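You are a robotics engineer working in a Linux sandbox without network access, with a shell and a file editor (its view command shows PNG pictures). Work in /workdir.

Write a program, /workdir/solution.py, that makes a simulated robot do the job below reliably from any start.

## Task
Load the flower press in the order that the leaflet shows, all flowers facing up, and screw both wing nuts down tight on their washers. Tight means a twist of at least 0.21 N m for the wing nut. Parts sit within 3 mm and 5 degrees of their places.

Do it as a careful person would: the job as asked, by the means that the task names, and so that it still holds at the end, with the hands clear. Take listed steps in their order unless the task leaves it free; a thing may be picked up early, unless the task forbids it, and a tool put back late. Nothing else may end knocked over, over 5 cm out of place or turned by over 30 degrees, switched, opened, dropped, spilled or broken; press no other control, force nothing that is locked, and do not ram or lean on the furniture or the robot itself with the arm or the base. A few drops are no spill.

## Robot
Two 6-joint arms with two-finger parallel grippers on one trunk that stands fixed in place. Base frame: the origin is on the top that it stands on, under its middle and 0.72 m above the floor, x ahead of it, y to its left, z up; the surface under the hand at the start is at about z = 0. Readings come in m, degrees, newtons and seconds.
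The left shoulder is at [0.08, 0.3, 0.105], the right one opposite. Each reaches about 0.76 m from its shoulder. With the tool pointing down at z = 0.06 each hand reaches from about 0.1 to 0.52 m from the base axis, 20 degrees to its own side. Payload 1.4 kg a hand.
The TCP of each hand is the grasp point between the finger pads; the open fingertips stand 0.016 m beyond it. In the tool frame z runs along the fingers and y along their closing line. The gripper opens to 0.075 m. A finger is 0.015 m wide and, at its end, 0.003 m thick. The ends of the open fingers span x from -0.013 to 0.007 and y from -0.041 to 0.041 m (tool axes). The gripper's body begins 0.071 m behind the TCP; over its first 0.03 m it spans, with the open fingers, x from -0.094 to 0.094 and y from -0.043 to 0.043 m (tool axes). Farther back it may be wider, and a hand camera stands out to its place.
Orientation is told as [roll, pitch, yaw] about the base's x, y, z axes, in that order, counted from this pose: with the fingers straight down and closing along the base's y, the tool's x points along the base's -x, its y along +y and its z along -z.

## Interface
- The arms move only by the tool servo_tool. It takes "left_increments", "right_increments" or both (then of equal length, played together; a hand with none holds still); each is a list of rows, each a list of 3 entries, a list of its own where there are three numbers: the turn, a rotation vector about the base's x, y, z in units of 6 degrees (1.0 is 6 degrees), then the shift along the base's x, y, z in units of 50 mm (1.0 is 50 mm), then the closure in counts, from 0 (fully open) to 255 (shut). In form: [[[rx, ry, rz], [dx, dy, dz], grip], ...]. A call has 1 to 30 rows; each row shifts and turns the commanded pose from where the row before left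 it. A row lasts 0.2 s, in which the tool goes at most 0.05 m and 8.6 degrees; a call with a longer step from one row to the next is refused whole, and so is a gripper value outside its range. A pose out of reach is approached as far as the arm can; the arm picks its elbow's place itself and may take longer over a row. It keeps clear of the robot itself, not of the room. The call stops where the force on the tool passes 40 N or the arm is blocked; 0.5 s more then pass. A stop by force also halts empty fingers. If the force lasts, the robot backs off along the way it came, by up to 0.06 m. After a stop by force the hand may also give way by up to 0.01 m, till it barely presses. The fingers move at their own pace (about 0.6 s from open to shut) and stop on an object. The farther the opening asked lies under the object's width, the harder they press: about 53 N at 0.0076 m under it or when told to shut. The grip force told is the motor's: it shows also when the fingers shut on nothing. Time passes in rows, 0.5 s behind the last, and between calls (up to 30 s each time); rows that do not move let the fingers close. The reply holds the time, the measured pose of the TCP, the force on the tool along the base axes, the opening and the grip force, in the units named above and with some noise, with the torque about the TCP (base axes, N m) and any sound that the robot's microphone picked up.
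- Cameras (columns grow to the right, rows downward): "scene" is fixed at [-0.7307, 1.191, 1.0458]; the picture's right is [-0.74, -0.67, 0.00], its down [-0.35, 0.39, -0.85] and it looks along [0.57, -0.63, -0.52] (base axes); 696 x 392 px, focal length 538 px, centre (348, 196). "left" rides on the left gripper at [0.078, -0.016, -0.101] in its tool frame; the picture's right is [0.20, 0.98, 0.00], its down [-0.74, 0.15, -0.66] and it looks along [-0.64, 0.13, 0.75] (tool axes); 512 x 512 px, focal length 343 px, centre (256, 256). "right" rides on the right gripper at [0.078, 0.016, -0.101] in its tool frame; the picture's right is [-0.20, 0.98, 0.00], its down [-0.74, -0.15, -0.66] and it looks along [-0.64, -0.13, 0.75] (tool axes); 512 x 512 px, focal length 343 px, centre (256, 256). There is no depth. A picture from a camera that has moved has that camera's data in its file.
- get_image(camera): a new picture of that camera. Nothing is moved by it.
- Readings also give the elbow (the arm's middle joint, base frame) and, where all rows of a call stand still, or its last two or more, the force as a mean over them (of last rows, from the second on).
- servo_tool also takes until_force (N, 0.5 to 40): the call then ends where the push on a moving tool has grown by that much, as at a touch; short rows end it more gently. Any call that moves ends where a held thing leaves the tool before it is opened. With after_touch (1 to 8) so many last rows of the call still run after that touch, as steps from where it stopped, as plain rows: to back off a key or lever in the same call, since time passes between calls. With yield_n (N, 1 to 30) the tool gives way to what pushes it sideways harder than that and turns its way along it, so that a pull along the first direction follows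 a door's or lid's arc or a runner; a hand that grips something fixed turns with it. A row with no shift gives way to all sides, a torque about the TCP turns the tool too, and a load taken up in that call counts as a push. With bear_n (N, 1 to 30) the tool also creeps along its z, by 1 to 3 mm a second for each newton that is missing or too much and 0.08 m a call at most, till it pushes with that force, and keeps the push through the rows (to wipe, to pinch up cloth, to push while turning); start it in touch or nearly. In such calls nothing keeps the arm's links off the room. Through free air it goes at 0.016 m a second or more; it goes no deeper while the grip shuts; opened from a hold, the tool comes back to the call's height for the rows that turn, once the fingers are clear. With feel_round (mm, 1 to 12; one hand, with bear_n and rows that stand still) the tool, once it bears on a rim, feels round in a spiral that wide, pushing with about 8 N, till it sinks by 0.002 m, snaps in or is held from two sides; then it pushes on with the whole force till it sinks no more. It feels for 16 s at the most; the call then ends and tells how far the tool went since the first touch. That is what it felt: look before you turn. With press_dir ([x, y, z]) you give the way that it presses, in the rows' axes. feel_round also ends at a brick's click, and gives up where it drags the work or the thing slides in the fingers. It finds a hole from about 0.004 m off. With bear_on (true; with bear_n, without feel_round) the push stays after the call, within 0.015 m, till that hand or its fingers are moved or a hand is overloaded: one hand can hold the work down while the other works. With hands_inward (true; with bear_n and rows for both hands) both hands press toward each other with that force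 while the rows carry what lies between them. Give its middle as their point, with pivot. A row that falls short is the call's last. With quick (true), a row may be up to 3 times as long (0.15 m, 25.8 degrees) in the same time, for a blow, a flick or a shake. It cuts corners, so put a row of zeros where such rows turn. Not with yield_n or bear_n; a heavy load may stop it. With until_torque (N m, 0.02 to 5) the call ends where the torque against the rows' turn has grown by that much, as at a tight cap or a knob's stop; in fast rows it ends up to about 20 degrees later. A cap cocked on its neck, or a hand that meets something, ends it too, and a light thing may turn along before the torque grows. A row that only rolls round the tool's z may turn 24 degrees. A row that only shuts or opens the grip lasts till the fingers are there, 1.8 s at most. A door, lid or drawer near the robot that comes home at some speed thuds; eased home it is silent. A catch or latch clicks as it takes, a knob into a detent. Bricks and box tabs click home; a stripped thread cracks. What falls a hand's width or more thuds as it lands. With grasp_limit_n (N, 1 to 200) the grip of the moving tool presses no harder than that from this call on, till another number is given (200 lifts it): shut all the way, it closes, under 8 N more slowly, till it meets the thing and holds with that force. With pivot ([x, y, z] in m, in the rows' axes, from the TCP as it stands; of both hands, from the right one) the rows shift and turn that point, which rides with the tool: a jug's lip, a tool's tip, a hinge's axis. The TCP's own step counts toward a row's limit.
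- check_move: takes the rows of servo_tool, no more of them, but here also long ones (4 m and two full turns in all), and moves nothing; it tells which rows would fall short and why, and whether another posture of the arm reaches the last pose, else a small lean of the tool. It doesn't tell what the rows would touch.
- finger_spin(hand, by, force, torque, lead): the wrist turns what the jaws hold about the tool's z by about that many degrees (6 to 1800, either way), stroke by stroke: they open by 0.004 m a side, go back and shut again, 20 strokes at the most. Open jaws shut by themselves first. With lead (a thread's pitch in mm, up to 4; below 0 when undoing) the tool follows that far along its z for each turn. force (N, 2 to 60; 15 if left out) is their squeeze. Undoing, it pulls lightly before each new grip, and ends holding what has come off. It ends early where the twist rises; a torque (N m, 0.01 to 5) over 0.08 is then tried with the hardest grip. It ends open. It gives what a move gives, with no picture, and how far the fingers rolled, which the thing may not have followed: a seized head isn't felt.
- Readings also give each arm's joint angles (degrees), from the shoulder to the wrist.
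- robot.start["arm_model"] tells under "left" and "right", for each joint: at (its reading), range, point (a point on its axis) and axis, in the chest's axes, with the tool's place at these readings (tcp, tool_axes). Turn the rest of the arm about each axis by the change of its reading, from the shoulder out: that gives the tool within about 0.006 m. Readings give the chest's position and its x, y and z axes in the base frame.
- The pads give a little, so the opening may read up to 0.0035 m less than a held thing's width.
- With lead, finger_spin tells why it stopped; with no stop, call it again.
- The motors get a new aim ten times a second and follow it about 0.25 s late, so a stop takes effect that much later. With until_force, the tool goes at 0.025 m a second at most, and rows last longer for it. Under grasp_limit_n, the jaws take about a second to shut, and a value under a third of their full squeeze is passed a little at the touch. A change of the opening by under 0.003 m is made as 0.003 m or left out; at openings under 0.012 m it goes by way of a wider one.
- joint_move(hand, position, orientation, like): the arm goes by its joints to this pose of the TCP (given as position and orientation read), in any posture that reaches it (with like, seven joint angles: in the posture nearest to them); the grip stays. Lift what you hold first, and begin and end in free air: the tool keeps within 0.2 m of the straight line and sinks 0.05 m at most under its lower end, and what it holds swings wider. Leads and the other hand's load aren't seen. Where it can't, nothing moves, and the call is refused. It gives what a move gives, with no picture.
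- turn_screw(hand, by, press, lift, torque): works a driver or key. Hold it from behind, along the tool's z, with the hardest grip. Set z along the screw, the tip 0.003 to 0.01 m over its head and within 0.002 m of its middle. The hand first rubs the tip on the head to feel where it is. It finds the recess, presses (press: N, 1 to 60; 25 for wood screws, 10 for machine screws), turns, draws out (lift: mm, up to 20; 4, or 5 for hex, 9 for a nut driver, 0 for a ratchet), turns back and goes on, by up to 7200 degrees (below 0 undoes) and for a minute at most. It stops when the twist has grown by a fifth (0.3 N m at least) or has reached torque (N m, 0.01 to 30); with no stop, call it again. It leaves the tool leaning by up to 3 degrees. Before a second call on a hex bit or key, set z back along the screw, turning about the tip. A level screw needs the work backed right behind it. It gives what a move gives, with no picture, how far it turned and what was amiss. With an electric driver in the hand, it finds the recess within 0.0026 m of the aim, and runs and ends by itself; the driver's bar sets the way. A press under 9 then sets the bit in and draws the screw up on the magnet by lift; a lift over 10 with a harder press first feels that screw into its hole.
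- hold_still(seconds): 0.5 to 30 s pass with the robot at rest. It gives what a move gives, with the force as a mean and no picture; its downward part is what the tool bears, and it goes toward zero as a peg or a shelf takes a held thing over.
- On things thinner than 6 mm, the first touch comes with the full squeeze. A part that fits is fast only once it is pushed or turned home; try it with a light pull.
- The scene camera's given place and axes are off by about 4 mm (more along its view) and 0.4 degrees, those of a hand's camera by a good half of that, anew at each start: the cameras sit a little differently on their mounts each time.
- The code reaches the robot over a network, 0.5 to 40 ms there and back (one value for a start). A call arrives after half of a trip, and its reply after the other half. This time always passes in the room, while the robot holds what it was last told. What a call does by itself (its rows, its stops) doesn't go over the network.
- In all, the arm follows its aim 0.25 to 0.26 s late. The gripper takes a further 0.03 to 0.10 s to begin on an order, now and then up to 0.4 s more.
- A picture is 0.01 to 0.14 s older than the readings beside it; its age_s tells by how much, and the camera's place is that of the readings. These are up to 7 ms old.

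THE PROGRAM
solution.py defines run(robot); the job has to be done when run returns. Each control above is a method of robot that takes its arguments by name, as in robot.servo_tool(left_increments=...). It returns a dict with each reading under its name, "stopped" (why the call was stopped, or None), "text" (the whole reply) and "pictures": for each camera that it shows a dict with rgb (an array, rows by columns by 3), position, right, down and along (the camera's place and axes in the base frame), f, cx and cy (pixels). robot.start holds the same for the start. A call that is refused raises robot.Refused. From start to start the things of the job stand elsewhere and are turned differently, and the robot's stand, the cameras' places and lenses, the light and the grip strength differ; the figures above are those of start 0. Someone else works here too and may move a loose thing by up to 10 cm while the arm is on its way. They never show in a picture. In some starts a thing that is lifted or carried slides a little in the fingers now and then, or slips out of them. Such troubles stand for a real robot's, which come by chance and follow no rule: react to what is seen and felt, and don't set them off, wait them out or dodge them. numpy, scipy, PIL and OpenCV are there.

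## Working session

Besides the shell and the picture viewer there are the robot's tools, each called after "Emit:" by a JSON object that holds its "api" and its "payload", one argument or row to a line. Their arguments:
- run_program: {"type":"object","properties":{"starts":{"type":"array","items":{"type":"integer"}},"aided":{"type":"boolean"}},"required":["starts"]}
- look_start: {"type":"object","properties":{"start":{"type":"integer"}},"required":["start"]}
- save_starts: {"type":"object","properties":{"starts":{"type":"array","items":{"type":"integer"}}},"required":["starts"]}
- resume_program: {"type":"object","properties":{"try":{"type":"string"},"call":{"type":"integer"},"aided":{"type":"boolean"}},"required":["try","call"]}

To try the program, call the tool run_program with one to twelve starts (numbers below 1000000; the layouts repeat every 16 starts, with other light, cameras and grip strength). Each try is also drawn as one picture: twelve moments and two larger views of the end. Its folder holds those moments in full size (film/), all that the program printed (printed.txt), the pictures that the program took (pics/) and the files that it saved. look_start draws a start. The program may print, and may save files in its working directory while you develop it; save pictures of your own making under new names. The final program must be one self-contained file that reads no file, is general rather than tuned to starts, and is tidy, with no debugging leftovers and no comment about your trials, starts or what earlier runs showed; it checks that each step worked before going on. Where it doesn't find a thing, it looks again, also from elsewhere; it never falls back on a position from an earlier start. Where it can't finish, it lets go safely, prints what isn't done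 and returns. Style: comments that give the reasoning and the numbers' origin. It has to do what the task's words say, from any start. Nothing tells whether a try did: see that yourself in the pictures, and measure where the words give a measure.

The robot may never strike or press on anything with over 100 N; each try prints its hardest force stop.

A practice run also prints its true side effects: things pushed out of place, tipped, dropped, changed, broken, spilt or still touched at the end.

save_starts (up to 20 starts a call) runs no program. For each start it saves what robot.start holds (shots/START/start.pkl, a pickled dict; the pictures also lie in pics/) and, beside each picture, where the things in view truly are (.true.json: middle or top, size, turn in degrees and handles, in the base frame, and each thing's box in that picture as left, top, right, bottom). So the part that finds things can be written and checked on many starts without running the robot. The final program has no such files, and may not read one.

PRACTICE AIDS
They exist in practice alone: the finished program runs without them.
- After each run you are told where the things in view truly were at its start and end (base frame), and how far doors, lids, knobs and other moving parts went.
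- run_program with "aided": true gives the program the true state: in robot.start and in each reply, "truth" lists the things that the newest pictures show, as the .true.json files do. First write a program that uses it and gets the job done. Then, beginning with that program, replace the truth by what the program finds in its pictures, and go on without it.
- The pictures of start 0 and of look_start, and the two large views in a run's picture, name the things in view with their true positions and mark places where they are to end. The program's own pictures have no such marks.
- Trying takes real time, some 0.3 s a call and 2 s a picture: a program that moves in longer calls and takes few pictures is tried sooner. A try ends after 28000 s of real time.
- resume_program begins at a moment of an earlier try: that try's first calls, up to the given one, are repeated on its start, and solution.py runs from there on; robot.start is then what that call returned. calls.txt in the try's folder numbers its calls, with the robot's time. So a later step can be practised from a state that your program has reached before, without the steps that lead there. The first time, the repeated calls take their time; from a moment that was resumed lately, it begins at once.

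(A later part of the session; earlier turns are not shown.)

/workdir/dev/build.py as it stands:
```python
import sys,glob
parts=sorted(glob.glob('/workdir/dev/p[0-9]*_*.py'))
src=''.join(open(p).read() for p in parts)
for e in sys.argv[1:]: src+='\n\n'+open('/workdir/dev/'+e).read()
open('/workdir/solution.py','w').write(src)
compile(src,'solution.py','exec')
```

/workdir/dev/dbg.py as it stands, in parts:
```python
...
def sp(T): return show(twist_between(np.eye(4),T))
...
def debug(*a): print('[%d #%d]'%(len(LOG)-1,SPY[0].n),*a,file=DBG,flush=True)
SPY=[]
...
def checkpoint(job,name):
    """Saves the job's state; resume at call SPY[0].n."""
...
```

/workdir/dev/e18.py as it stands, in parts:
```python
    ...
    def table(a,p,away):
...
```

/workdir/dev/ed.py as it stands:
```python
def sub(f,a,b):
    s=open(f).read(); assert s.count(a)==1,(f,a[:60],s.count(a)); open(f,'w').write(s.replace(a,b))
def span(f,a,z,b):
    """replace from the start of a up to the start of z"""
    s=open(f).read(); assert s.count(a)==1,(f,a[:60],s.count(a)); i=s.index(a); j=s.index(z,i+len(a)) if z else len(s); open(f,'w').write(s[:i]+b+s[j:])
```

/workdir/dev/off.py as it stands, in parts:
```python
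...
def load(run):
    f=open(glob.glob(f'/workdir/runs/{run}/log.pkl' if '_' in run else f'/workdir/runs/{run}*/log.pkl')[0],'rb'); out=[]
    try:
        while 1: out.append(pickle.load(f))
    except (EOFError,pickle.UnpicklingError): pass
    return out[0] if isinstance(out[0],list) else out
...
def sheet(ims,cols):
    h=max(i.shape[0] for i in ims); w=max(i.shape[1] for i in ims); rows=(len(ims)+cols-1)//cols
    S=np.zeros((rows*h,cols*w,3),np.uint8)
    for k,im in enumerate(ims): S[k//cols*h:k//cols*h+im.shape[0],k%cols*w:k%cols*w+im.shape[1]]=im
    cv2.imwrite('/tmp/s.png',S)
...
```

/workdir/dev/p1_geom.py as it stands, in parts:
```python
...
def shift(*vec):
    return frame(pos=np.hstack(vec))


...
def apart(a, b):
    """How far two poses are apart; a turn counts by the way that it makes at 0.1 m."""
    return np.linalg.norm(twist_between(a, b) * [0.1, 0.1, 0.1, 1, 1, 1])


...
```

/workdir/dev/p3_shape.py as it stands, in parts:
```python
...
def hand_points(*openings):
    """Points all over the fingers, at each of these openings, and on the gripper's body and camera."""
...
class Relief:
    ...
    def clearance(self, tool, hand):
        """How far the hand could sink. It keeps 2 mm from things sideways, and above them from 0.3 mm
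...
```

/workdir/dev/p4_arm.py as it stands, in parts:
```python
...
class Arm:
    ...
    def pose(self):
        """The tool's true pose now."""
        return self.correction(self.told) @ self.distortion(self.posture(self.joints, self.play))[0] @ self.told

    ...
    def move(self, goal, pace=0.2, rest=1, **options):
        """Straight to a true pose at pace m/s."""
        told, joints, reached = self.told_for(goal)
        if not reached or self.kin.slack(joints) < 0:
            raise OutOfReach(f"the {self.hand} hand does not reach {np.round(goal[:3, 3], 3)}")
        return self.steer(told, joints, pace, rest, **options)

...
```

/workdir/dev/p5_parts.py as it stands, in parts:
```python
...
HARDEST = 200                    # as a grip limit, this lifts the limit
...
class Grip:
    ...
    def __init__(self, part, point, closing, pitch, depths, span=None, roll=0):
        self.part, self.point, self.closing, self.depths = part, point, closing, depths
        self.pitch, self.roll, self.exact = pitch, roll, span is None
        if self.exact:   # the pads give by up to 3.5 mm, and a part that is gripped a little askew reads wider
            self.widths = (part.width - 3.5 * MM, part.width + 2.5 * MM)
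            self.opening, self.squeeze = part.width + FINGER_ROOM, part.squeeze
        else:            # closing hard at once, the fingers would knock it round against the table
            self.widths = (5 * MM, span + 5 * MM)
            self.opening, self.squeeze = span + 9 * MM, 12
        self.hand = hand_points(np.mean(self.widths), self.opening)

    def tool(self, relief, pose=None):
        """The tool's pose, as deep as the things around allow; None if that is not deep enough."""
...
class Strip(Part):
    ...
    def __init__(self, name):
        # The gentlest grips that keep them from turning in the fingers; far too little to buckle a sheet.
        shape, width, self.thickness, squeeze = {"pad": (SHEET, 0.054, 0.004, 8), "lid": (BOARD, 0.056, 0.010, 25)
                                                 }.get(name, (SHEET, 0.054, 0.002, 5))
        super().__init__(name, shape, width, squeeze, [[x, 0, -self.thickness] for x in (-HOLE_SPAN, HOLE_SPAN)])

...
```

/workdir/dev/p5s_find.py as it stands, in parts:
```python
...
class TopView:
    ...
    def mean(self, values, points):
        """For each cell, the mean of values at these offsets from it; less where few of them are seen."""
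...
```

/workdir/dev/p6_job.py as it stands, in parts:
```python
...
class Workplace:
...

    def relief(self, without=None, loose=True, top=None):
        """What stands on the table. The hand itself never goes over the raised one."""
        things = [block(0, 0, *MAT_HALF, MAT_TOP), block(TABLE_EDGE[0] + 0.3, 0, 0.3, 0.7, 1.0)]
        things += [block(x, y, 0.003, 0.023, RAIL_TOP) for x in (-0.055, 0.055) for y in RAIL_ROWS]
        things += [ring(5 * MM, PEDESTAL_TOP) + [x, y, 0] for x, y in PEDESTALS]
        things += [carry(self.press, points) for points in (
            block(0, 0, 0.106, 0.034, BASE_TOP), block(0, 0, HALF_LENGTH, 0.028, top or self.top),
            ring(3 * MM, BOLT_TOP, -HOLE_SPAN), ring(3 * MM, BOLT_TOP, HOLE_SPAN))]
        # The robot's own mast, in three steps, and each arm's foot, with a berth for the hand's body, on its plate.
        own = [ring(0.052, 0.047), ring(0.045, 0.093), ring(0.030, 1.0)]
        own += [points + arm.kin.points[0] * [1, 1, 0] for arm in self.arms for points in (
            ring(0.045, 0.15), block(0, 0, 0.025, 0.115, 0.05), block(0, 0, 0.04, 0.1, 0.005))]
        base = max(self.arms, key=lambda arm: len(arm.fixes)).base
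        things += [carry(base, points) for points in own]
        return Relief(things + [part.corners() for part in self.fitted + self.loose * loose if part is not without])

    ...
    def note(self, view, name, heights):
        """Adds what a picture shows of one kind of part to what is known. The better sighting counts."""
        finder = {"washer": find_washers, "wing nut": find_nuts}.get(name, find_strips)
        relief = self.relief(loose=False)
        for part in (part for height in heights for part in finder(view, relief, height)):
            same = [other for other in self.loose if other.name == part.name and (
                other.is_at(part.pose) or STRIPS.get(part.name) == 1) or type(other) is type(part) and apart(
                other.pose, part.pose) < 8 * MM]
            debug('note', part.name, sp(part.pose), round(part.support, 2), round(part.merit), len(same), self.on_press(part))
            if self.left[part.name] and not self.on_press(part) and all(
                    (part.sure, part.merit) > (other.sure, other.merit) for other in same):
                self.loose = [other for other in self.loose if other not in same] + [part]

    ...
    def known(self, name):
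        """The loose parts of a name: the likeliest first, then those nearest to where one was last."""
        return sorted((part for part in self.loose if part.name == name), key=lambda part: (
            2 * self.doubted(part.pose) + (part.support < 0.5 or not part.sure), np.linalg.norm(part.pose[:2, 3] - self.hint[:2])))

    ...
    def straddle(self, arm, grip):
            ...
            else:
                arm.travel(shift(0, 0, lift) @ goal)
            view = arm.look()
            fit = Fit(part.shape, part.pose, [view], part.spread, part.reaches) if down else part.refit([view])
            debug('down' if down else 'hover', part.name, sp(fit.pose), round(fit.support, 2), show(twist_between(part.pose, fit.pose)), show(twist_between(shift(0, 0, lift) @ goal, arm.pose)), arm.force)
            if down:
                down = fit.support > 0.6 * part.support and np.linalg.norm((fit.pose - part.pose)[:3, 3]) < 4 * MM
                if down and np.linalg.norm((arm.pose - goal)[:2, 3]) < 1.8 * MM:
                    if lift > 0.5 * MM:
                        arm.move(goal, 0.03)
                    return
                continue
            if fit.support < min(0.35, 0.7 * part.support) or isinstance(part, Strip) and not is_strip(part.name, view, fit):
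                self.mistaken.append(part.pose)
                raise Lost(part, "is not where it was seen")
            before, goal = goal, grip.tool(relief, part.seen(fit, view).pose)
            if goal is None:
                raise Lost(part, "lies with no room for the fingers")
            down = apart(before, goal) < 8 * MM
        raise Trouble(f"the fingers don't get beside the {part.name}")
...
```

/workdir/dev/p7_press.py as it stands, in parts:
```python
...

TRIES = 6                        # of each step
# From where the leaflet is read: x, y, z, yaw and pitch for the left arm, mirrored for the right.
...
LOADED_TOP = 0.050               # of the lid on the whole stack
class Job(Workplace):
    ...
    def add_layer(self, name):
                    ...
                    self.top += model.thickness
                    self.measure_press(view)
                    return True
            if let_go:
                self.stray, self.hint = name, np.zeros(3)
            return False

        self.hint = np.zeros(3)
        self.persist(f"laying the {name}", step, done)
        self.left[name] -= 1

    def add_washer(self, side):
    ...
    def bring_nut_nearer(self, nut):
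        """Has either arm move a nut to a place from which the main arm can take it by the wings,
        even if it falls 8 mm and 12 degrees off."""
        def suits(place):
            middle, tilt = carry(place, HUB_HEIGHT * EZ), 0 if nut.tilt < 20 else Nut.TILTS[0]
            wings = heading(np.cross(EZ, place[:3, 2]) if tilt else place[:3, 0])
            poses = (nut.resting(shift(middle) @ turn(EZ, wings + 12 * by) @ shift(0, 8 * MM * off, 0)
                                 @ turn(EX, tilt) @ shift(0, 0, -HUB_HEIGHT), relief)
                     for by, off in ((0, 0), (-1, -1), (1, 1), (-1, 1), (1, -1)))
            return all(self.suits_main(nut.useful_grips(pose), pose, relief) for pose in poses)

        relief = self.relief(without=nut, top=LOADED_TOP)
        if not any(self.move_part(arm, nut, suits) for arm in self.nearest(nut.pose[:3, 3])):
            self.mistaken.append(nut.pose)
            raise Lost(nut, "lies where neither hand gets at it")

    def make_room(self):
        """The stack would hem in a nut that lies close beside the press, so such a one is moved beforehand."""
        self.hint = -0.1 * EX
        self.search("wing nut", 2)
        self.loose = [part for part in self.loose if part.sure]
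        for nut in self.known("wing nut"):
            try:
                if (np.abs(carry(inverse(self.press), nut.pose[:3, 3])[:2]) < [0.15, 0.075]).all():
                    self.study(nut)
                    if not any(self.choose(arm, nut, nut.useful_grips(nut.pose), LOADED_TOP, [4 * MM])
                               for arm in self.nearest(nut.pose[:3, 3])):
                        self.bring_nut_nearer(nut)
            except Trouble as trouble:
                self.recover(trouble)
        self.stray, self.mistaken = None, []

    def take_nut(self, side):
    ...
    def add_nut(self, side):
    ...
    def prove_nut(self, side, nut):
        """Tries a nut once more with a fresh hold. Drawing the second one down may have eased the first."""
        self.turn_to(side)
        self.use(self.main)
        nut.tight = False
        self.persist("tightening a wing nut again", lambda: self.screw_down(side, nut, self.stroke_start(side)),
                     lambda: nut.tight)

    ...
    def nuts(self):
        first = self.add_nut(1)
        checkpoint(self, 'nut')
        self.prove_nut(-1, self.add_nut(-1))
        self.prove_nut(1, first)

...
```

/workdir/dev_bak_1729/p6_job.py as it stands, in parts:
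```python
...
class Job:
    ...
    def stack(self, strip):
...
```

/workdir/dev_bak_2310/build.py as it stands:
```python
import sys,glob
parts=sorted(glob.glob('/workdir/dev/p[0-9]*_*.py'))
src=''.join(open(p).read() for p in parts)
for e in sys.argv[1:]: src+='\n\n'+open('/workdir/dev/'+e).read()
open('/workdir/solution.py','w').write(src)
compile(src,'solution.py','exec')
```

```bash
cd /workdir; cp -r dev dev_bak_0315; cd dev; cat > /tmp/fix.py <<'E'
from ed import *
# 1: fingertips touch the table for a lying nut
sub('p6_job.py','''                    if lift > 0.5 * MM:
                        arm.move(goal, 0.03)
                    return
''','''                    # A lying nut offers a millimetre or two to grip, so the fingertips are set on the table: 7 to 10 N.
                    touch = isinstance(part, Nut) and part.tilt > 20 and relief.clearance(goal, grip.tips) < 0.2 * MM
                    if lift > 0.5 * MM:
                        arm.move(shift(0, 0, -2 * MM * touch) @ goal, 0.03)
                    return
''')
sub('p5_parts.py','''        self.hand = hand_points(np.mean(self.widths), self.opening)
''','''        self.hand = hand_points(np.mean(self.widths), self.opening)
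        self.tips = self.hand[self.hand[:, 2] > TIP - 2 * MM]
''')
# 2
sub('p6_job.py','''    def relief(self, without=None, loose=True, top=None):
        """What stands on the table. The hand itself never goes over the raised one."""
''','''    def relief(self, without=None, loose=None, top=None):
        """What stands on the table, or would with these loose parts and this height of the stack.
        The hand itself never goes over the raised table."""
        loose = self.loose if loose is None else loose
''')
sub('p6_job.py','self.fitted + self.loose * loose if','self.fitted + loose if')
sub('p6_job.py','relief = self.relief(loose=False)','relief = self.relief(loose=[])')
sub('p7_press.py','self.relief(loose=False)','self.relief(loose=[])')
sub('p7_press.py','''        relief = self.relief(without=nut, top=LOADED_TOP)
''','''        relief = self.relief(without=nut, loose=self.known("wing nut"), top=LOADED_TOP)   # as it will be by then
''')
# 3
sub('p7_press.py','''        self.stray, self.mistaken = None, []
''','''        self.loose = [part for part in self.loose if not isinstance(part, Nut) or part.support > 0.5]
        self.stray, self.mistaken = None, []
''')
sub('p7_press.py','TRIES = 6 ','TRIES = 8 ')
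sub('p5_parts.py','''        # The gentlest grips that keep them from turning in the fingers; far too little to buckle a sheet.
        shape, width, self.thickness, squeeze = {"pad": (SHEET, 0.054, 0.004, 8), "lid": (BOARD, 0.056, 0.010, 25)
                                                 }.get(name, (SHEET, 0.054, 0.002, 5))
''','''        # The sheets get the gentlest grips that keep them from turning in the fingers, far too little to buckle them.
        kinds = {"pad": (SHEET, 0.054, 0.004, 8), "lid": (BOARD, 0.056, 0.010, HARDEST)}
        shape, width, self.thickness, squeeze = kinds.get(name, (SHEET, 0.054, 0.002, 5))
''')
E
PYTHONPATH=. python3 /tmp/fix.py; cat full.py
cat > chaos.py <<'E'
import random
RNG=random.Random()
CHANCE={'pad':.2,'pink':.35,'yellow':.35,'purple':.35,'lid':.3,'washer':.4,'wing nut':.25}
REAL_PICK=Workplace.pick
def pick(job,arm,grip):
    arm.doom=RNG.randrange(0,4) if RNG.random()<CHANCE[grip.part.name] else None
    REAL_PICK(job,arm,grip)
Workplace.pick=pick
PLAY2=Arm.play_rows
def play_rows3(a,aims,**o):
    if a.load and getattr(a,'doom',None) is not None and len(aims)>=4 and apart(a.aim,aims[-1])>.015:
        a.doom-=1
        if a.doom<0:
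            a.doom=None
            k=RNG.randrange(0,len(aims)-2); g=a.grip; wide=int(np.clip(255*(1-(a.opening+.012)/MAX_OPENING),0,255))
            aims=aims[:k+4]; count=[0]; real=a.row
            def row(before,aim):
                r=real(before,aim); r[2]=wide if count[0]>=k else g; count[0]+=1; return r
            a.row=row
            try: PLAY2(a,aims+[aims[-1]]*2)
            finally: del a.row
            debug('CHAOS drop',a.load.name,sp(a.pose@a.load.in_hand)); print('CHAOS',a.load.name,np.round((a.pose@a.load.in_hand)[:3,3]*1e3))
            return 'chaos'
    return PLAY2(a,aims,**o)
Arm.play_rows=play_rows3
E
python3 build.py dbg.py chaos.py full.py
```

```text
REAL_RUN=run
def run(robot): REAL_RUN(Spy(robot))
```

```bash
cd /workdir/dev; cat >> dbg.py <<'E'
REAL_READ=Job.read_order
def read_order(job):
    job.order=REAL_READ(job); return job.order
Job.read_order=read_order
REAL_RECOVER=Workplace.recover
def recover(job,trouble):
    REAL_RECOVER(job,trouble); checkpoint(job,'r%d'%SPY[0].n)
Workplace.recover=recover
def carry_on(job):
    """From a checkpoint to the end."""
    done=sum(STRIPS.values())-sum(job.left[k] for k in STRIPS)
    for name in job.order[done:]:
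        hint=job.hint; real=job.persist
        job.add_layer(name)
    for side in (-1,1)[2-job.left['washer']:]: job.add_washer(side)
    if job.left['wing nut']==2: job.nuts()
    else:
        first=job.fitted[2]; job.prove_nut(-1,job.add_nut(-1)); job.prove_nut(1,first)
E
python3 build.py dbg.py chaos.py full.py
```

```text
(no output)
```

Emit:
{"api": "run_program", "payload": {
  "starts": [176,177,182,183,185,186]
}}

```text
start 176: the program ran to its end; ended at 1536 s after 1104 calls; force stops 0; side effects: none; picture: runs/046_start176/film.png
truly, at the start (base frame, m): corrugated card pad middle [0.275, 0.195, 0.017], turned 0.0 degrees; flower blotter middle [0.275, -0.177, 0.016], turned 0.0 degrees; corrugated card pad middle [0.275, 0.277, 0.017], turned 0.0 degrees; flower blotter middle [0.275, -0.259, 0.016], turned 0.0 degrees; corrugated card pad middle [0.275, 0.359, 0.017], turned 0.0 degrees; flower blotter middle [0.275, -0.095, 0.016], turned 0.0 degrees; corrugated card pad middle [0.275, 0.441, 0.017], turned 0.0 degrees; flower press lid middle [0.275, -0.34, 0.02], turned 0.0 degrees; wing nut middle [0.066, 0.117, 0.005], turned -18.0 degrees; flower press base middle [0.275, 0.05, 0.033], turned -90.0 degrees; project board middle [0.275, 0.05, 0.008], turned -90.0 degrees; leaflet middle [0.502, -0.057, 0.273], turned -91.0 degrees; filled resin mould middle [0.7, 0.33, 0.146], turned 90.0 degrees; yellow t-shirt middle [0.14, 0.64, 0.032], its own corners (two of the hem, then the upper outer ends) [[0.144, 0.561, 0.001], [0.141, 0.633, 0.001], [0.244, 0.679, 0.001], [0.065, 0.579, 0.001]], the middle of its top edge [0.165, 0.734, 0.002], 21% lying open; dish of teal paint middle [0.71, 0.44, 0.148], turned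 90.0 degrees
truly, at the end (base frame, m): corrugated card pad middle [0.274, 0.05, 0.02], turned -90.0 degrees; flower blotter middle [0.275, 0.051, 0.023], turned -90.0 degrees; corrugated card pad middle [0.274, 0.05, 0.026], turned -90.0 degrees; flower blotter middle [0.274, 0.049, 0.029], turned -90.0 degrees; corrugated card pad middle [0.274, 0.049, 0.032], turned -90.0 degrees; flower blotter middle [0.274, 0.05, 0.035], turned -90.0 degrees; corrugated card pad middle [0.275, 0.051, 0.038], turned -91.0 degrees; flower press lid middle [0.276, 0.051, 0.045], turned -90.0 degrees; washer middle [0.275, 0.133, 0.05], turned -97.0 degrees; washer middle [0.275, -0.033, 0.05], turned -91.0 degrees; wing nut middle [0.275, -0.033, 0.06], turned -175.0 degrees; wing nut middle [0.276, 0.133, 0.06], turned 106.0 degrees; yellow t-shirt middle [0.14, 0.64, 0.032], its own corners (two of the hem, then the upper outer ends) [[0.144, 0.561, 0.001], [0.141, 0.633, 0.001], [0.244, 0.679, 0.001], [0.065, 0.579, 0.001]], the middle of its top edge [0.165, 0.734, 0.002], 21% lying open; leaflet middle [0.037, -0.403, -0.187], turned -90.0 degrees; flower press base middle [0.275, 0.05, 0.033], turned -90.0 degrees; project board middle [0.275, 0.05, 0.008], turned -90.0 degrees
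CHAOS pad [ -0. 144.  78.]
Trying again: the pad has slipped out of the left hand.
CHAOS yellow [   0. -310.   85.]
Trying again: the yellow has slipped out of the right hand.
CHAOS yellow [   6. -308.   77.]
Trying again: the yellow has slipped out of the right hand.
CHAOS yellow [ 3. -3. 87.]
Trying again: the yellow has slipped out of the left hand.
CHAOS yellow [ 23. -58.  81.]
Trying again: the yellow has slipped out of the left hand.
CHAOS yellow [ 1. -2. 80.]
Trying again: the yellow has slipped out of the left hand.
Trying again: the purple has slipped out of the left hand.
CHAOS wing nut [-2. 36. 59.]
Trying again: the wing nut has slipped out of the left hand.
The press is loaded as the leaflet shows, and both wing nuts are tight.

start 177: the program ran to its end; ended at 1599 s after 1114 calls; force stops 0; side effects: none; picture: runs/046_start177/film.png
truly, at the start (base frame, m): corrugated card pad middle [0.275, 0.195, 0.017], turned 0.0 degrees; flower blotter middle [0.275, -0.177, 0.016], turned 0.0 degrees; corrugated card pad middle [0.275, 0.277, 0.017], turned 0.0 degrees; flower blotter middle [0.275, -0.259, 0.016], turned 0.0 degrees; corrugated card pad middle [0.275, 0.359, 0.017], turned 0.0 degrees; flower blotter middle [0.275, -0.095, 0.016], turned 0.0 degrees; corrugated card pad middle [0.275, 0.441, 0.017], turned 0.0 degrees; flower press lid middle [0.275, -0.34, 0.02], turned 0.0 degrees; washer middle [0.19, -0.025, 0.017], turned -90.0 degrees; wing nut middle [0.072, 0.054, 0.005], turned 112.0 degrees; wing nut middle [0.099, 0.158, 0.005], turned 146.0 degrees; flower press base middle [0.275, 0.05, 0.033], turned -90.0 degrees; project board middle [0.275, 0.05, 0.008], turned -90.0 degrees; leaflet middle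 [0.502, 0.042, 0.273], turned -88.0 degrees; yellow t-shirt middle [0.14, 0.64, 0.032], its own corners (two of the hem, then the upper outer ends) [[0.144, 0.561, 0.001], [0.141, 0.633, 0.001], [0.244, 0.679, 0.001], [0.065, 0.579, 0.001]], the middle of its top edge [0.165, 0.734, 0.002], 21% lying open; gift tag rack middle [0.715, -0.26, 0.147], turned 90.0 degrees
truly, at the end (base frame, m): corrugated card pad middle [0.275, 0.049, 0.02], turned -90.0 degrees; flower blotter middle [0.274, 0.05, 0.023], turned -90.0 degrees; corrugated card pad middle [0.276, 0.049, 0.026], turned -90.0 degrees; flower blotter middle [0.275, 0.049, 0.029], turned -90.0 degrees; corrugated card pad middle [0.275, 0.049, 0.032], turned -90.0 degrees; flower blotter middle [0.275, 0.049, 0.035], turned -90.0 degrees; corrugated card pad middle [0.276, 0.049, 0.038], turned -90.0 degrees; flower press lid middle [0.275, 0.049, 0.045], turned -90.0 degrees; washer middle [0.276, 0.132, 0.05], turned -85.0 degrees; washer middle [0.275, -0.033, 0.051], turned -91.0 degrees; wing nut middle [0.275, -0.033, 0.06], turned 177.0 degrees; wing nut middle [0.276, 0.133, 0.06], turned 132.0 degrees; yellow t-shirt middle [0.14, 0.64, 0.032], its own corners (two of the hem, then the upper outer ends) [[0.144, 0.561, 0.001], [0.141, 0.633, 0.001], [0.244, 0.679, 0.001], [0.065, 0.579, 0.001]], the middle of its top edge [0.165, 0.734, 0.002], 21% lying open
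CHAOS purple [ -1. 149.  84.]
Trying again: the purple has slipped out of the left hand.
CHAOS purple [ -0. 148.  21.]
Trying again: the left arm was stopped: chaos.
CHAOS yellow [  -1. -149.   37.]
Trying again: the yellow has slipped out of the right hand.
CHAOS yellow [  -1. -152.   78.]
Trying again: the yellow has slipped out of the left hand.
Trying again: the yellow has slipped out of the left hand.
CHAOS lid [  -0. -148.   45.]
Trying again: the lid has slipped out of the right hand.
CHAOS washer [-85. -26.  73.]
Trying again: the washer has slipped out of the left hand.
CHAOS wing nut [ -85. -139.   36.]
Trying again: the wing nut has slipped out of the left hand.
The press is loaded as the leaflet shows, and both wing nuts are tight.

start 182: the program ran to its end; ended at 1511 s after 1090 calls; force stops 0; side effects: none; picture: runs/046_start182/film.png
truly, at the start (base frame, m): corrugated card pad middle [0.275, 0.195, 0.017], turned 0.0 degrees; flower blotter middle [0.275, -0.177, 0.016], turned 0.0 degrees; corrugated card pad middle [0.275, 0.277, 0.017], turned 0.0 degrees; flower blotter middle [0.275, -0.259, 0.016], turned 0.0 degrees; corrugated card pad middle [0.275, 0.359, 0.017], turned 0.0 degrees; flower blotter middle [0.275, -0.095, 0.016], turned 0.0 degrees; corrugated card pad middle [0.275, 0.441, 0.017], turned 0.0 degrees; flower press lid middle [0.275, -0.34, 0.02], turned 0.0 degrees; wing nut middle [0.097, -0.013, 0.005], turned -6.0 degrees; flower press base middle [0.275, 0.05, 0.033], turned -90.0 degrees; project board middle [0.275, 0.05, 0.008], turned -90.0 degrees; leaflet middle [0.516, 0.024, 0.273], turned -94.0 degrees; project board middle [0.085, 0.338, -0.156], turned -90.0 degrees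; filled resin mould middle [0.7, 0.33, 0.146], turned 90.0 degrees; yellow t-shirt middle [0.14, 0.64, 0.032], its own corners (two of the hem, then the upper outer ends) [[0.144, 0.561, 0.001], [0.141, 0.633, 0.001], [0.244, 0.679, 0.001], [0.065, 0.579, 0.001]], the middle of its top edge [0.165, 0.734, 0.002], 21% lying open; dish of teal paint middle [0.71, 0.44, 0.148], turned 90.0 degrees
truly, at the end (base frame, m): corrugated card pad middle [0.274, 0.049, 0.02], turned -90.0 degrees; flower blotter middle [0.274, 0.05, 0.023], turned -90.0 degrees; corrugated card pad middle [0.274, 0.049, 0.026], turned -90.0 degrees; flower blotter middle [0.274, 0.05, 0.029], turned -90.0 degrees; corrugated card pad middle [0.275, 0.05, 0.032], turned -90.0 degrees; flower blotter middle [0.274, 0.049, 0.035], turned -90.0 degrees; corrugated card pad middle [0.274, 0.049, 0.038], turned -90.0 degrees; flower press lid middle [0.274, 0.051, 0.045], turned -90.0 degrees; washer middle [0.275, 0.133, 0.05], turned -94.0 degrees; wing nut middle [0.275, -0.033, 0.06], turned -163.0 degrees; wing nut middle [0.276, 0.133, 0.06], turned 125.0 degrees; yellow t-shirt middle [0.14, 0.64, 0.032], its own corners (two of the hem, then the upper outer ends) [[0.144, 0.561, 0.001], [0.141, 0.633, 0.001], [0.244, 0.679, 0.001], [0.065, 0.579, 0.001]], the middle of its top edge [0.165, 0.734, 0.002], 21% lying open; project board middle [0.085, 0.338, -0.156], turned -90.0 degrees; leaflet middle [0.037, -0.403, -0.187], turned -90.0 degrees; flower press base middle [0.275, 0.05, 0.033], turned -90.0 degrees; project board middle [0.275, 0.05, 0.008], turned -90.0 degrees
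Trying again: the wing nut lies where neither hand gets at it.
CHAOS yellow [ -11. -202.   79.]
Trying again: the yellow has slipped out of the left hand.
CHAOS pad [-4. -1. 87.]
Trying again: the pad has slipped out of the left hand.
CHAOS lid [   2. -391.   91.]
Trying again: the lid has slipped out of the right hand.
CHAOS wing nut [ 1. 38. 73.]
Trying again: the wing nut has slipped out of the left hand.
The press is loaded as the leaflet shows, and both wing nuts are tight.

start 183: the program ran to its end; ended at 1774 s after 1352 calls; force stops 0; side effects: none; picture: runs/046_start183/film.png
truly, at the start (base frame, m): corrugated card pad middle [0.275, 0.195, 0.017], turned 0.0 degrees; flower blotter middle [0.275, -0.177, 0.016], turned 0.0 degrees; corrugated card pad middle [0.275, 0.277, 0.017], turned 0.0 degrees; flower blotter middle [0.275, -0.259, 0.016], turned 0.0 degrees; corrugated card pad middle [0.275, 0.359, 0.017], turned 0.0 degrees; flower blotter middle [0.275, -0.095, 0.016], turned 0.0 degrees; corrugated card pad middle [0.275, 0.441, 0.017], turned 0.0 degrees; flower press lid middle [0.275, -0.34, 0.02], turned 0.0 degrees; washer middle [0.19, 0.025, 0.017], turned -90.0 degrees; washer middle [0.19, -0.025, 0.017], turned -90.0 degrees; wing nut middle [0.216, 0.135, 0.011], turned -102.0 degrees; wing nut middle [0.121, -0.071, 0.005], turned 115.0 degrees; flower press base middle [0.275, 0.05, 0.033], turned -90.0 degrees; project board middle [0.275, 0.05, 0.008], turned -90.0 degrees; leaflet middle [0.509, 0.02, 0.273], turned -94.0 degrees; yellow t-shirt middle [0.14, 0.64, 0.032], its own corners (two of the hem, then the upper outer ends) [[0.144, 0.561, 0.001], [0.141, 0.633, 0.001], [0.244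, 0.679, 0.001], [0.065, 0.579, 0.001]], the middle of its top edge [0.165, 0.734, 0.002], 21% lying open
truly, at the end (base frame, m): corrugated card pad middle [0.275, 0.05, 0.02], turned -90.0 degrees; flower blotter middle [0.274, 0.05, 0.023], turned -90.0 degrees; corrugated card pad middle [0.275, 0.049, 0.026], turned -90.0 degrees; flower blotter middle [0.275, 0.05, 0.029], turned -90.0 degrees; corrugated card pad middle [0.274, 0.051, 0.032], turned -90.0 degrees; flower blotter middle [0.275, 0.051, 0.035], turned -90.0 degrees; corrugated card pad middle [0.275, 0.05, 0.038], turned -90.0 degrees; flower press lid middle [0.275, 0.05, 0.045], turned -90.0 degrees; washer middle [0.276, 0.133, 0.051], turned -86.0 degrees; wing nut middle [0.275, -0.033, 0.06], turned -164.0 degrees; wing nut middle [0.276, 0.133, 0.06], turned 138.0 degrees; yellow t-shirt middle [0.14, 0.64, 0.032], its own corners (two of the hem, then the upper outer ends) [[0.144, 0.561, 0.001], [0.141, 0.633, 0.001], [0.244, 0.679, 0.001], [0.065, 0.579, 0.001]], the middle of its top edge [0.165, 0.734, 0.002], 21% lying open
CHAOS purple [ 0. 73. 85.]
Trying again: the purple has slipped out of the left hand.
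CHAOS wing nut [-103. -126.   88.]
Trying again: the wing nut has slipped out of the right hand.
CHAOS wing nut [ 1. 48. 81.]
Trying again: the wing nut has slipped out of the left hand.
CHAOS wing nut [-1. 37. 57.]
Trying again: the left arm was stopped: chaos.
CHAOS wing nut [-3. 39. 74.]
Trying again: the wing nut has slipped out of the left hand.
CHAOS wing nut [ -1. 160.  76.]
Trying again: the wing nut has slipped out of the left hand.
The press is loaded as the leaflet shows, and both wing nuts are tight.

start 185: the program ran to its end; ended at 1543 s after 1139 calls; force stops 0; side effects: none; picture: runs/046_start185/film.png
truly, at the start (base frame, m): corrugated card pad middle [0.275, 0.195, 0.017], turned 0.0 degrees; flower blotter middle [0.275, -0.177, 0.016], turned 0.0 degrees; corrugated card pad middle [0.275, 0.277, 0.017], turned 0.0 degrees; flower blotter middle [0.275, -0.259, 0.016], turned 0.0 degrees; corrugated card pad middle [0.275, 0.359, 0.017], turned 0.0 degrees; flower blotter middle [0.275, -0.095, 0.016], turned 0.0 degrees; corrugated card pad middle [0.275, 0.441, 0.017], turned 0.0 degrees; flower press lid middle [0.275, -0.34, 0.02], turned 0.0 degrees; wing nut middle [0.123, 0.17, 0.005], turned -117.0 degrees; wing nut middle [0.116, -0.067, 0.005], turned -61.0 degrees; flower press base middle [0.275, 0.05, 0.033], turned -90.0 degrees; project board middle [0.275, 0.05, 0.008], turned -90.0 degrees; leaflet middle [0.526, -0.034, 0.273], turned -94.0 degrees; filled resin mould middle [0.7, 0.33, 0.146], turned 90.0 degrees; yellow t-shirt middle [0.14, 0.64, 0.032], its own corners (two of the hem, then the upper outer ends) [[0.144, 0.561, 0.001], [0.141, 0.633, 0.001], [0.244, 0.679, 0.001],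 [0.065, 0.579, 0.001]], the middle of its top edge [0.165, 0.734, 0.002], 21% lying open; round gift tag middle [0.715, -0.332, 0.154], turned 90.0 degrees
truly, at the end (base frame, m): corrugated card pad middle [0.274, 0.051, 0.02], turned -90.0 degrees; flower blotter middle [0.274, 0.049, 0.023], turned -90.0 degrees; corrugated card pad middle [0.274, 0.049, 0.026], turned -90.0 degrees; flower blotter middle [0.274, 0.049, 0.029], turned -90.0 degrees; corrugated card pad middle [0.274, 0.051, 0.032], turned -90.0 degrees; flower blotter middle [0.274, 0.05, 0.035], turned -90.0 degrees; corrugated card pad middle [0.275, 0.05, 0.038], turned -90.0 degrees; flower press lid middle [0.275, 0.05, 0.045], turned -90.0 degrees; washer middle [0.275, 0.133, 0.05], turned -92.0 degrees; wing nut middle [0.276, 0.133, 0.06], turned 136.0 degrees; wing nut middle [0.275, -0.033, 0.06], turned -167.0 degrees; yellow t-shirt middle [0.14, 0.64, 0.032], its own corners (two of the hem, then the upper outer ends) [[0.144, 0.561, 0.001], [0.141, 0.633, 0.001], [0.244, 0.679, 0.001], [0.065, 0.579, 0.001]], the middle of its top edge [0.165, 0.734, 0.002], 21% lying open
CHAOS pink [ 2. -3. 85.]
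Trying again: the pink has slipped out of the left hand.
CHAOS pink [ 20. -51.  79.]
Trying again: the pink has slipped out of the left hand.
CHAOS purple [ -1. 148.  85.]
Trying again: the purple has slipped out of the left hand.
Trying again: the pad has slipped out of the left hand.
CHAOS lid [   2. -391.   82.]
Trying again: the lid has slipped out of the right hand.
CHAOS lid [ 3. -3. 91.]
Trying again: the lid has slipped out of the left hand.
Trying again: the wing nut lies with no room for the fingers.
The press is loaded as the leaflet shows, and both wing nuts are tight.

start 186: the program ran to its end; ended at 1389 s after 1006 calls; force stops 0; side effects: none; picture: runs/046_start186/film.png
truly, at the start (base frame, m): corrugated card pad middle [0.275, 0.195, 0.017], turned 0.0 degrees; flower blotter middle [0.275, -0.177, 0.016], turned 0.0 degrees; corrugated card pad middle [0.275, 0.277, 0.017], turned 0.0 degrees; flower blotter middle [0.275, -0.259, 0.016], turned 0.0 degrees; corrugated card pad middle [0.275, 0.359, 0.017], turned 0.0 degrees; flower blotter middle [0.275, -0.095, 0.016], turned 0.0 degrees; corrugated card pad middle [0.275, 0.441, 0.017], turned 0.0 degrees; flower press lid middle [0.275, -0.34, 0.02], turned 0.0 degrees; wing nut middle [0.07, -0.048, 0.005], turned 121.0 degrees; wing nut middle [0.143, -0.013, 0.006], turned -48.0 degrees; flower press base middle [0.275, 0.05, 0.033], turned -90.0 degrees; project board middle [0.275, 0.05, 0.008], turned -90.0 degrees; leaflet middle [0.534, -0.014, 0.273], turned -94.0 degrees; yellow t-shirt middle [0.14, 0.64, 0.032], its own corners (two of the hem, then the upper outer ends) [[0.144, 0.561, 0.001], [0.141, 0.633, 0.001], [0.244, 0.679, 0.001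], [0.065, 0.579, 0.001]], the middle of its top edge [0.165, 0.734, 0.002], 21% lying open; gift tag rack middle [0.715, -0.26, 0.147], turned 90.0 degrees; round gift tag middle [0.715, -0.26, 0.154], turned 90.0 degrees
truly, at the end (base frame, m): corrugated card pad middle [0.274, 0.049, 0.02], turned -90.0 degrees; flower blotter middle [0.275, 0.049, 0.023], turned -90.0 degrees; corrugated card pad middle [0.275, 0.05, 0.026], turned -90.0 degrees; flower blotter middle [0.275, 0.049, 0.029], turned -90.0 degrees; corrugated card pad middle [0.275, 0.049, 0.032], turned -90.0 degrees; flower blotter middle [0.275, 0.049, 0.035], turned -90.0 degrees; corrugated card pad middle [0.275, 0.049, 0.038], turned -90.0 degrees; flower press lid middle [0.275, 0.049, 0.045], turned -90.0 degrees; washer middle [0.276, 0.132, 0.05], turned -93.0 degrees; washer middle [0.275, -0.034, 0.05], turned -95.0 degrees; wing nut middle [0.276, 0.133, 0.06], turned 129.0 degrees; wing nut middle [0.275, -0.033, 0.06], turned 141.0 degrees; yellow t-shirt middle [0.14, 0.64, 0.032], its own corners (two of the hem, then the upper outer ends) [[0.144, 0.561, 0.001], [0.141, 0.633, 0.001], [0.244, 0.679, 0.001], [0.065, 0.579, 0.001]], the middle of its top edge [0.165, 0.734, 0.002], 21% lying open; flower press base middle [0.275, 0.05, 0.033], turned -90.0 degrees; project board middle [0.275, 0.05, 0.008], turned -90.0 degrees
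CHAOS wing nut [  0. -83.  53.]
The press is loaded as the leaflet shows, and both wing nuts are tight.
```

```bash
cd /workdir/runs; for r in 046_*; do echo == $r; grep -E "DONE|RECOVER|CHAOS|move to" $r/debug.txt | cut -c1-110 | sed 's/^\[[0-9]* #[0-9]*\] //' | awk '{printf "%s; ", $0}' | sed 's/has slipped out of the/slip/g; s/laying the //g; s/  */ /g' | cut -c1-1500; echo; done
```

```text
== 046_start176
CHAOS drop pad [ -0.32 -0.43 0.49 -0.16 144.3 77.88]; RECOVER the pad slip left hand; DONE pad 144.8; DONE pink 182.1; DONE pad 207.8; move to [ 0. 0. 0. 0. -230. 18.]; CHAOS drop yellow [ 0.22 -0.21 -0.05 0.22 -310.12 85.43]; RECOVER the yellow slip right hand; move to [ 0. 0. 0. 0. -230. 18.]; CHAOS drop yellow [ -0.11 -0.7 0.05 6.18 -308.08 77.21]; RECOVER the yellow slip right hand; move to [ 0. 0. 0. 0. -230. 18.]; CHAOS drop yellow [ -0.29 -1.06 -90.18 3.47 -3. 86.55]; RECOVER the yellow slip left hand; CHAOS drop yellow [ 0.49 -0.67 -59.63 22.56 -58.34 81.46]; RECOVER the yellow slip left hand; CHAOS drop yellow [ 0.35 -0.85 -90.4 0.86 -1.83 80.03]; RECOVER the yellow slip left hand; DONE yellow 396.7; DONE pad 423.2; RECOVER the purple slip left hand; DONE purple 480.3; DONE pad 504.5; move to [ 0. 0. 0. 0. -148. 26.]; DONE lid 558.8; DONE putting a washer on 581.3; DONE putting a washer on 605.4; move to [115.62 -9.53 -6.01 -85. 35. 15.52]; DONE screwing a wing nut on 1013.1; move to [116.76 -18.91 -11.1 -85. 35. 16.07]; move to [112.58 -35.44 -21.43 -85. 70. 15.8 ]; CHAOS drop wing nut [24.82 0.34 0.07 -1.76 35.96 58.52]; RECOVER the wing nut slip left hand; DONE screwing a wing nut on 1452.6; DONE tightening a wing nut again 1488.5; DONE tightening a wing nut again 1530.4; 

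== 046_start177
DONE pad 121.8; DONE pink 151.2; DONE pad 176.1; move to [ 0. 0. 0. 0. 148. 18.]; CHAOS drop purple [ 0.44 0.05 -0.35 -1.22 149.09 84.19]; RECOVER the purple slip left hand; move to [ 0. 0. 0. 0. 148. 18.]; CHAOS drop purple [ 0.1 0.18 0.11 -0.03 148.31 21.3 ]; RECOVER the left arm was stopped: chaos; move to [ 0. 0. 0. 0. 230. 18.]; move to [ 0. 0. 0. 0. -148. 18.]; CHAOS drop yellow [ -0.06 0.13 -0.31 -0.7 -148.7 36.66]; RECOVER the yellow slip right hand; CHAOS drop yellow [ -0.48 -0.26 0.24 -1.25 -151.6 78.28]; RECOVER the yellow slip left hand; RECOVER the yellow slip left hand; DONE yellow 427.9; DONE pad 451.2; DONE purple 474.4; DONE pad 496.2; move to [ 0. 0. 0. 0. -148. 26.]; CHAOS drop lid [ -0.37 0.03 -0.24 -0.32 -148.4 45.37]; RECOVER the lid slip right hand; DONE lid 565.8; CHAOS drop washer [ 0.16 -0.12 0.05 -84.65 -26.3 73.37]; RECOVER the washer slip left hand; DONE putting a washer on 601.3; DONE putting a washer on 631.5; DONE screwing a wing nut on 1013.0; move to [ 32.41 -140.91 -83.77 -85. -140. 16.23]; CHAOS drop wing nut [ 32.69 -140.63 -83.8 -85.01 -139.36 36.32]; RECOVER the wing nut slip left hand; move to [ 95.2 -79.96 -47.59 -85. 35. 16.12]; DONE screwing a wing nut on 1496.0; DONE tightening a wing nut again 1555.6; DONE tightening a wing nut again 1592.8; 

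== 046_start182
RECOVER the wing nut lies where neither hand gets at it; DONE pad 130.7; DONE pink 165.3; DONE pad 188.9; move to [ 0. 0. 0. 0. -230. 18.]; CHAOS drop yellow [ 1.95 -2.47 -1.88 -11.25 -201.6 79.46]; RECOVER the yellow slip left hand; DONE yellow 277.3; DONE pad 302.8; DONE purple 332.7; CHAOS drop pad [ -0.15 -0. -90.29 -4.27 -1.04 87. ]; RECOVER the pad slip left hand; DONE pad 443.8; move to [ 0. 0. 0. 0. -148. 26.]; CHAOS drop lid [ -0.46 -1.34 -0.12 2.23 -391.1 91.26]; RECOVER the lid slip right hand; move to [ 0. 0. 0. 0. -148. 26.]; DONE lid 532.2; DONE putting a washer on 551.7; DONE putting a washer on 578.5; move to [116.75 -38.92 -19.63 -85. 105. 17.3 ]; move to [ 41.26 -133.81 -82.47 -85. -140. 15.78]; DONE screwing a wing nut on 1028.1; CHAOS drop wing nut [25.18 -0.65 -0.08 0.54 37.81 73.23]; RECOVER the wing nut slip left hand; move to [116.37 -22.84 -12.85 -85. 35. 16.2 ]; DONE screwing a wing nut on 1444.5; DONE tightening a wing nut again 1473.1; DONE tightening a wing nut again 1505.7; 

== 046_start183
move to [100.01 -73.46 -43.06 -85. 35. 16.3 ]; DONE pad 198.5; DONE pink 251.4; DONE pad 279.4; move to [ 0. 0. 0. 0. 148. 18.]; move to [ 0. 0. 0. 0. -148. 18.]; DONE yellow 355.6; DONE pad 380.1; CHAOS drop purple [ -0.28 -0.39 -45.04 0.34 73.16 84.8 ]; RECOVER the purple slip left hand; DONE purple 435.0; DONE pad 465.9; move to [ 0. 0. 0. 0. -148. 26.]; DONE lid 518.4; DONE putting a washer on 541.1; DONE putting a washer on 567.6; DONE screwing a wing nut on 928.2; move to [ 85.89 -93.18 -55.69 -85. 35. 16.09]; CHAOS drop wing nut [ 70.82 109.11 67.73 -102.68 -125.53 87.8 ]; RECOVER the wing nut slip right hand; move to [ 99.35 -26.58 -36.59 -85. 35. 13.86]; CHAOS drop wing nut [ 62.41 -5.85 -13.55 0.99 47.57 81.25]; RECOVER the wing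 nut slip left hand; move to [116.48 -17.81 -9.98 -85. 70. 16.05]; move to [115.51 -12.26 -7.89 -85. 105. 15.57]; CHAOS drop wing nut [24.89 -0.01 0.24 -0.7 37.37 57.35]; RECOVER the left arm was stopped: chaos; CHAOS drop wing nut [31.89 18.68 58.25 -2.95 39.11 74.46]; RECOVER the wing nut slip left hand; move to [ 93.97 -35.27 -14.01 -85. 35. 13.88]; CHAOS drop wing nut [ 0.13 -0.33 84.13 -1.46 160.27 75.72]; RECOVER the wing nut slip left hand; move to [111.85 -35.82 -22.03 -85. 35. 15.63]; DONE screwing a wing nut on 1705.9; DONE tightening a wing nut again 1733.7; DONE tightening a wing nut again 1768.7; 

== 046_start185
DONE pad 140.4; CHAOS drop pink [ 0.23 -1.01 -89.79 2.16 -2.55 85.22]; RECOVER the pink slip left hand; CHAOS drop pink [ 0.22 0.04 -67.91 19.62 -51.46 79.27]; RECOVER the pink slip left hand; DONE pink 218.6; DONE pad 241.1; move to [ 0. 0. 0. 0. 148. 18.]; CHAOS drop purple [ -0.03 -0.11 0.01 -1.35 148.48 84.71]; RECOVER the purple slip left hand; move to [ 0. 0. 0. 0. 148. 18.]; move to [ 0. 0. 0. 0. -148. 18.]; DONE yellow 379.6; DONE pad 403.8; DONE purple 430.1; RECOVER the pad slip left hand; DONE pad 474.3; move to [ 0. 0. 0. 0. -148. 26.]; CHAOS drop lid [ -0.66 -1.18 0.03 1.57 -391.18 81.9 ]; RECOVER the lid slip right hand; move to [ 0. 0. 0. 0. -148. 26.]; CHAOS drop lid [ 0.37 -1.23 -90.06 2.53 -2.56 91.44]; RECOVER the lid slip left hand; DONE lid 588.5; DONE putting a washer on 609.8; DONE putting a washer on 639.5; move to [ 91.05 -90.55 -55.93 -85. 35. 16.81]; DONE screwing a wing nut on 1041.0; move to [ 91.58 -86.71 -54.39 -85. 35. 16.3 ]; RECOVER the wing nut lies with no room for the fingers; DONE screwing a wing nut on 1476.0; DONE tightening a wing nut again 1501.5; DONE tightening a wing nut again 1537.0; 

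== 046_start186
DONE pad 133.3; DONE pink 163.8; DONE pad 186.5; move to [ 0. 0. 0. 0. -230. 18.]; DONE yellow 240.6; DONE pad 263.8; DONE purple 289.4; DONE pad 321.5; move to [ 0. 0. 0. 0. -148. 26.]; DONE lid 375.1; DONE putting a washer on 396.4; DONE putting a washer on 421.6; move to [ 96.46 -24.21 -2.34 -85. 35. 14.09]; CHAOS drop wing nut [ -0.04 0.03 175.37 0.34 -83.16 53.38]; DONE screwing a wing nut on 854.8; move to [ 37.09 -135.54 -83.34 -85. -280. 15.83]; DONE screwing a wing nut on 1288.7; DONE tightening a wing nut again 1346.3; DONE tightening a wing nut again 1381.6; 
```

View /workdir/runs/046_start177/film.png

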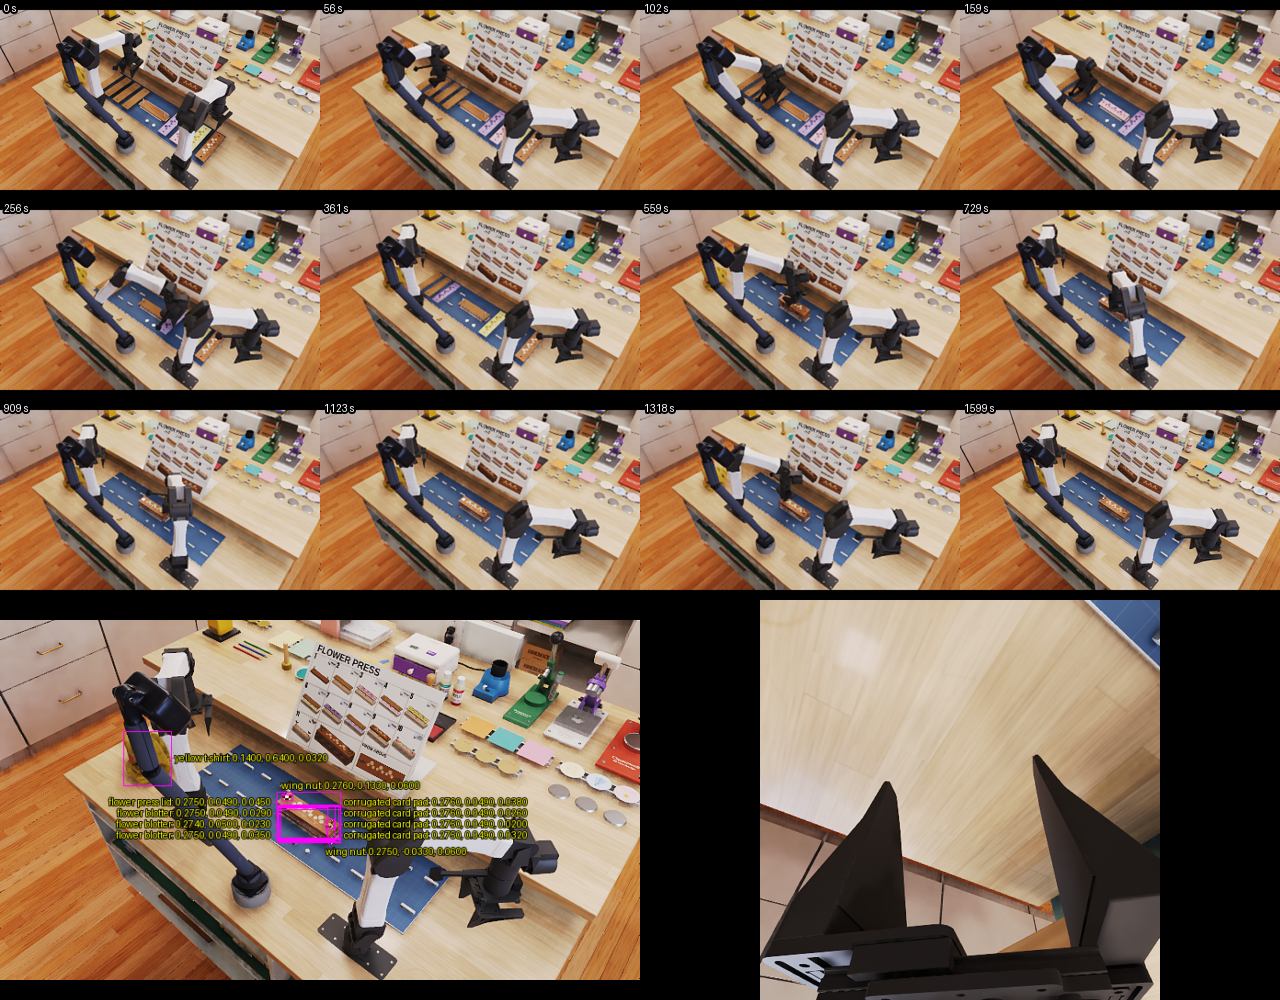

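```bash
cd /workdir/runs; cat 03[0-9]*/printed.txt 04[0-6]*/printed.txt 2>/dev/null | grep "Trying again" | sed 's/\(left\|right\) //; s/\(pink\|yellow\|purple\)/blotter/' | sort | uniq -c | sort -rn | head -30; grep -h "checkpoint lid" 046_*/debug.txt; grep -A8 "CHAOS drop washer" 046_start177/debug.txt | cut -c1-170; cat /workdir/dev/e17.py
```

```text
     36 Trying again: the wing nut does not show where it was believed to be.
     18 Trying again: the blotter has slipped out of the hand.
     17 Trying again: the pad is not where it was seen.
     16 Trying again: the wing nut lies where neither hand gets at it.
     14 Trying again: the wing nut has slipped out of the hand.
     13 Trying again: the wing nut is not on its bolt.
     11 Trying again: the blotter lies where neither hand gets at it.
     11 Trying again: the arm cannot follow its path.
      9 Trying again: the lid has slipped out of the hand.
      8 Trying again: the pad lies where neither hand gets at it.
      8 Trying again: the pad has slipped out of the hand.
      3 Trying again: the wing nut lies with no room for the fingers.
      3 Trying again: no blotter is to be found.
      2 Trying again: the wing nut was missed by the hand.
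      2 Trying again: the pad lies with no room for the fingers.
      2 Trying again: the blotter is not where it was seen.
      2 Trying again: the arm was stopped: stopped in row 4 (left hand): the force on the tool passed its limit at 49 N (the readings are from after the stop) (hand on the robot's body); the commanded pose is now the measured one.
      2 Trying again: the arm was stopped: chaos.
      1 Trying again: the wing nut is not where it was seen.
      1 Trying again: the washer has slipped out of the hand.
      1 Trying again: the pad was missed by the hand.
      1 Trying again: the pad is in the way, and neither hand gets at it.
      1 Trying again: the hand does not reach [0.   0.01 0.08].
      1 Trying again: the blotter was missed by the hand.
      1 Trying again: the arm was stopped: stopped in row 6 (left hand): the force on the tool passed its limit at 57 N (the readings are from after the stop); the commanded pose is now the measured one.
      1 Trying again: the arm was stopped: stopped in row 4 (left hand): the force on the tool passed its limit at 48 N (the readings are from after the stop) (hand on the robot's body); the commanded pose is now the measured one.
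      1 Trying again: the arm was stopped: stopped in row 4 (left hand): the arm was blocked; the commanded pose is now the measured one.
      1 Trying again: a move of the arm was refused: row 1 steps farther than a row can; nothing moved.
[111 #461] checkpoint lid 461
[107 #430] checkpoint lid 430
[106 #434] checkpoint lid 434
[107 #460] checkpoint lid 460
[130 #508] checkpoint lid 508
[78 #331] checkpoint lid 331
[111 #443] CHAOS drop washer [  0.16  -0.12   0.05 -84.65 -26.3   73.37]
[111 #444] RECOVER the washer has slipped out of the left hand
[111 #445] checkpoint r445 445
[112 #447] washer [ 0.   -0.01 -0.   -0.44  0.02 -0.04] 0.03
[112 #447] press [ -0.    -0.   -89.92   0.54  -0.11   0.  ] 0.58 [array([-0.02,  0.07]), array([0.08, 0.07])]
[113 #450] note washer [ -0.    -0.05  -0.   -84.46 -26.34  17.6 ] 0.74 191 0 False
[113 #450] note washer [  0.02  -0.03   0.   -85.14 -74.92  17.6 ] 0.74 127 1 False
[113 #450] note washer [  0.    -0.05  -0.   -84.46 -26.34  17.6 ] 0.74 191 1 False
[113 #450] note washer [  0.02  -0.03   0.   -85.14 -74.92  17.6 ] 0.74 127 1 False
def run(robot):
    robot=Spy(robot); job=restore_any(robot,'washers')
    try: job.nuts()
    except Trouble as e: print('TROUBLE',e); debug('TROUBLE',e)
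    job.withdraw()
```

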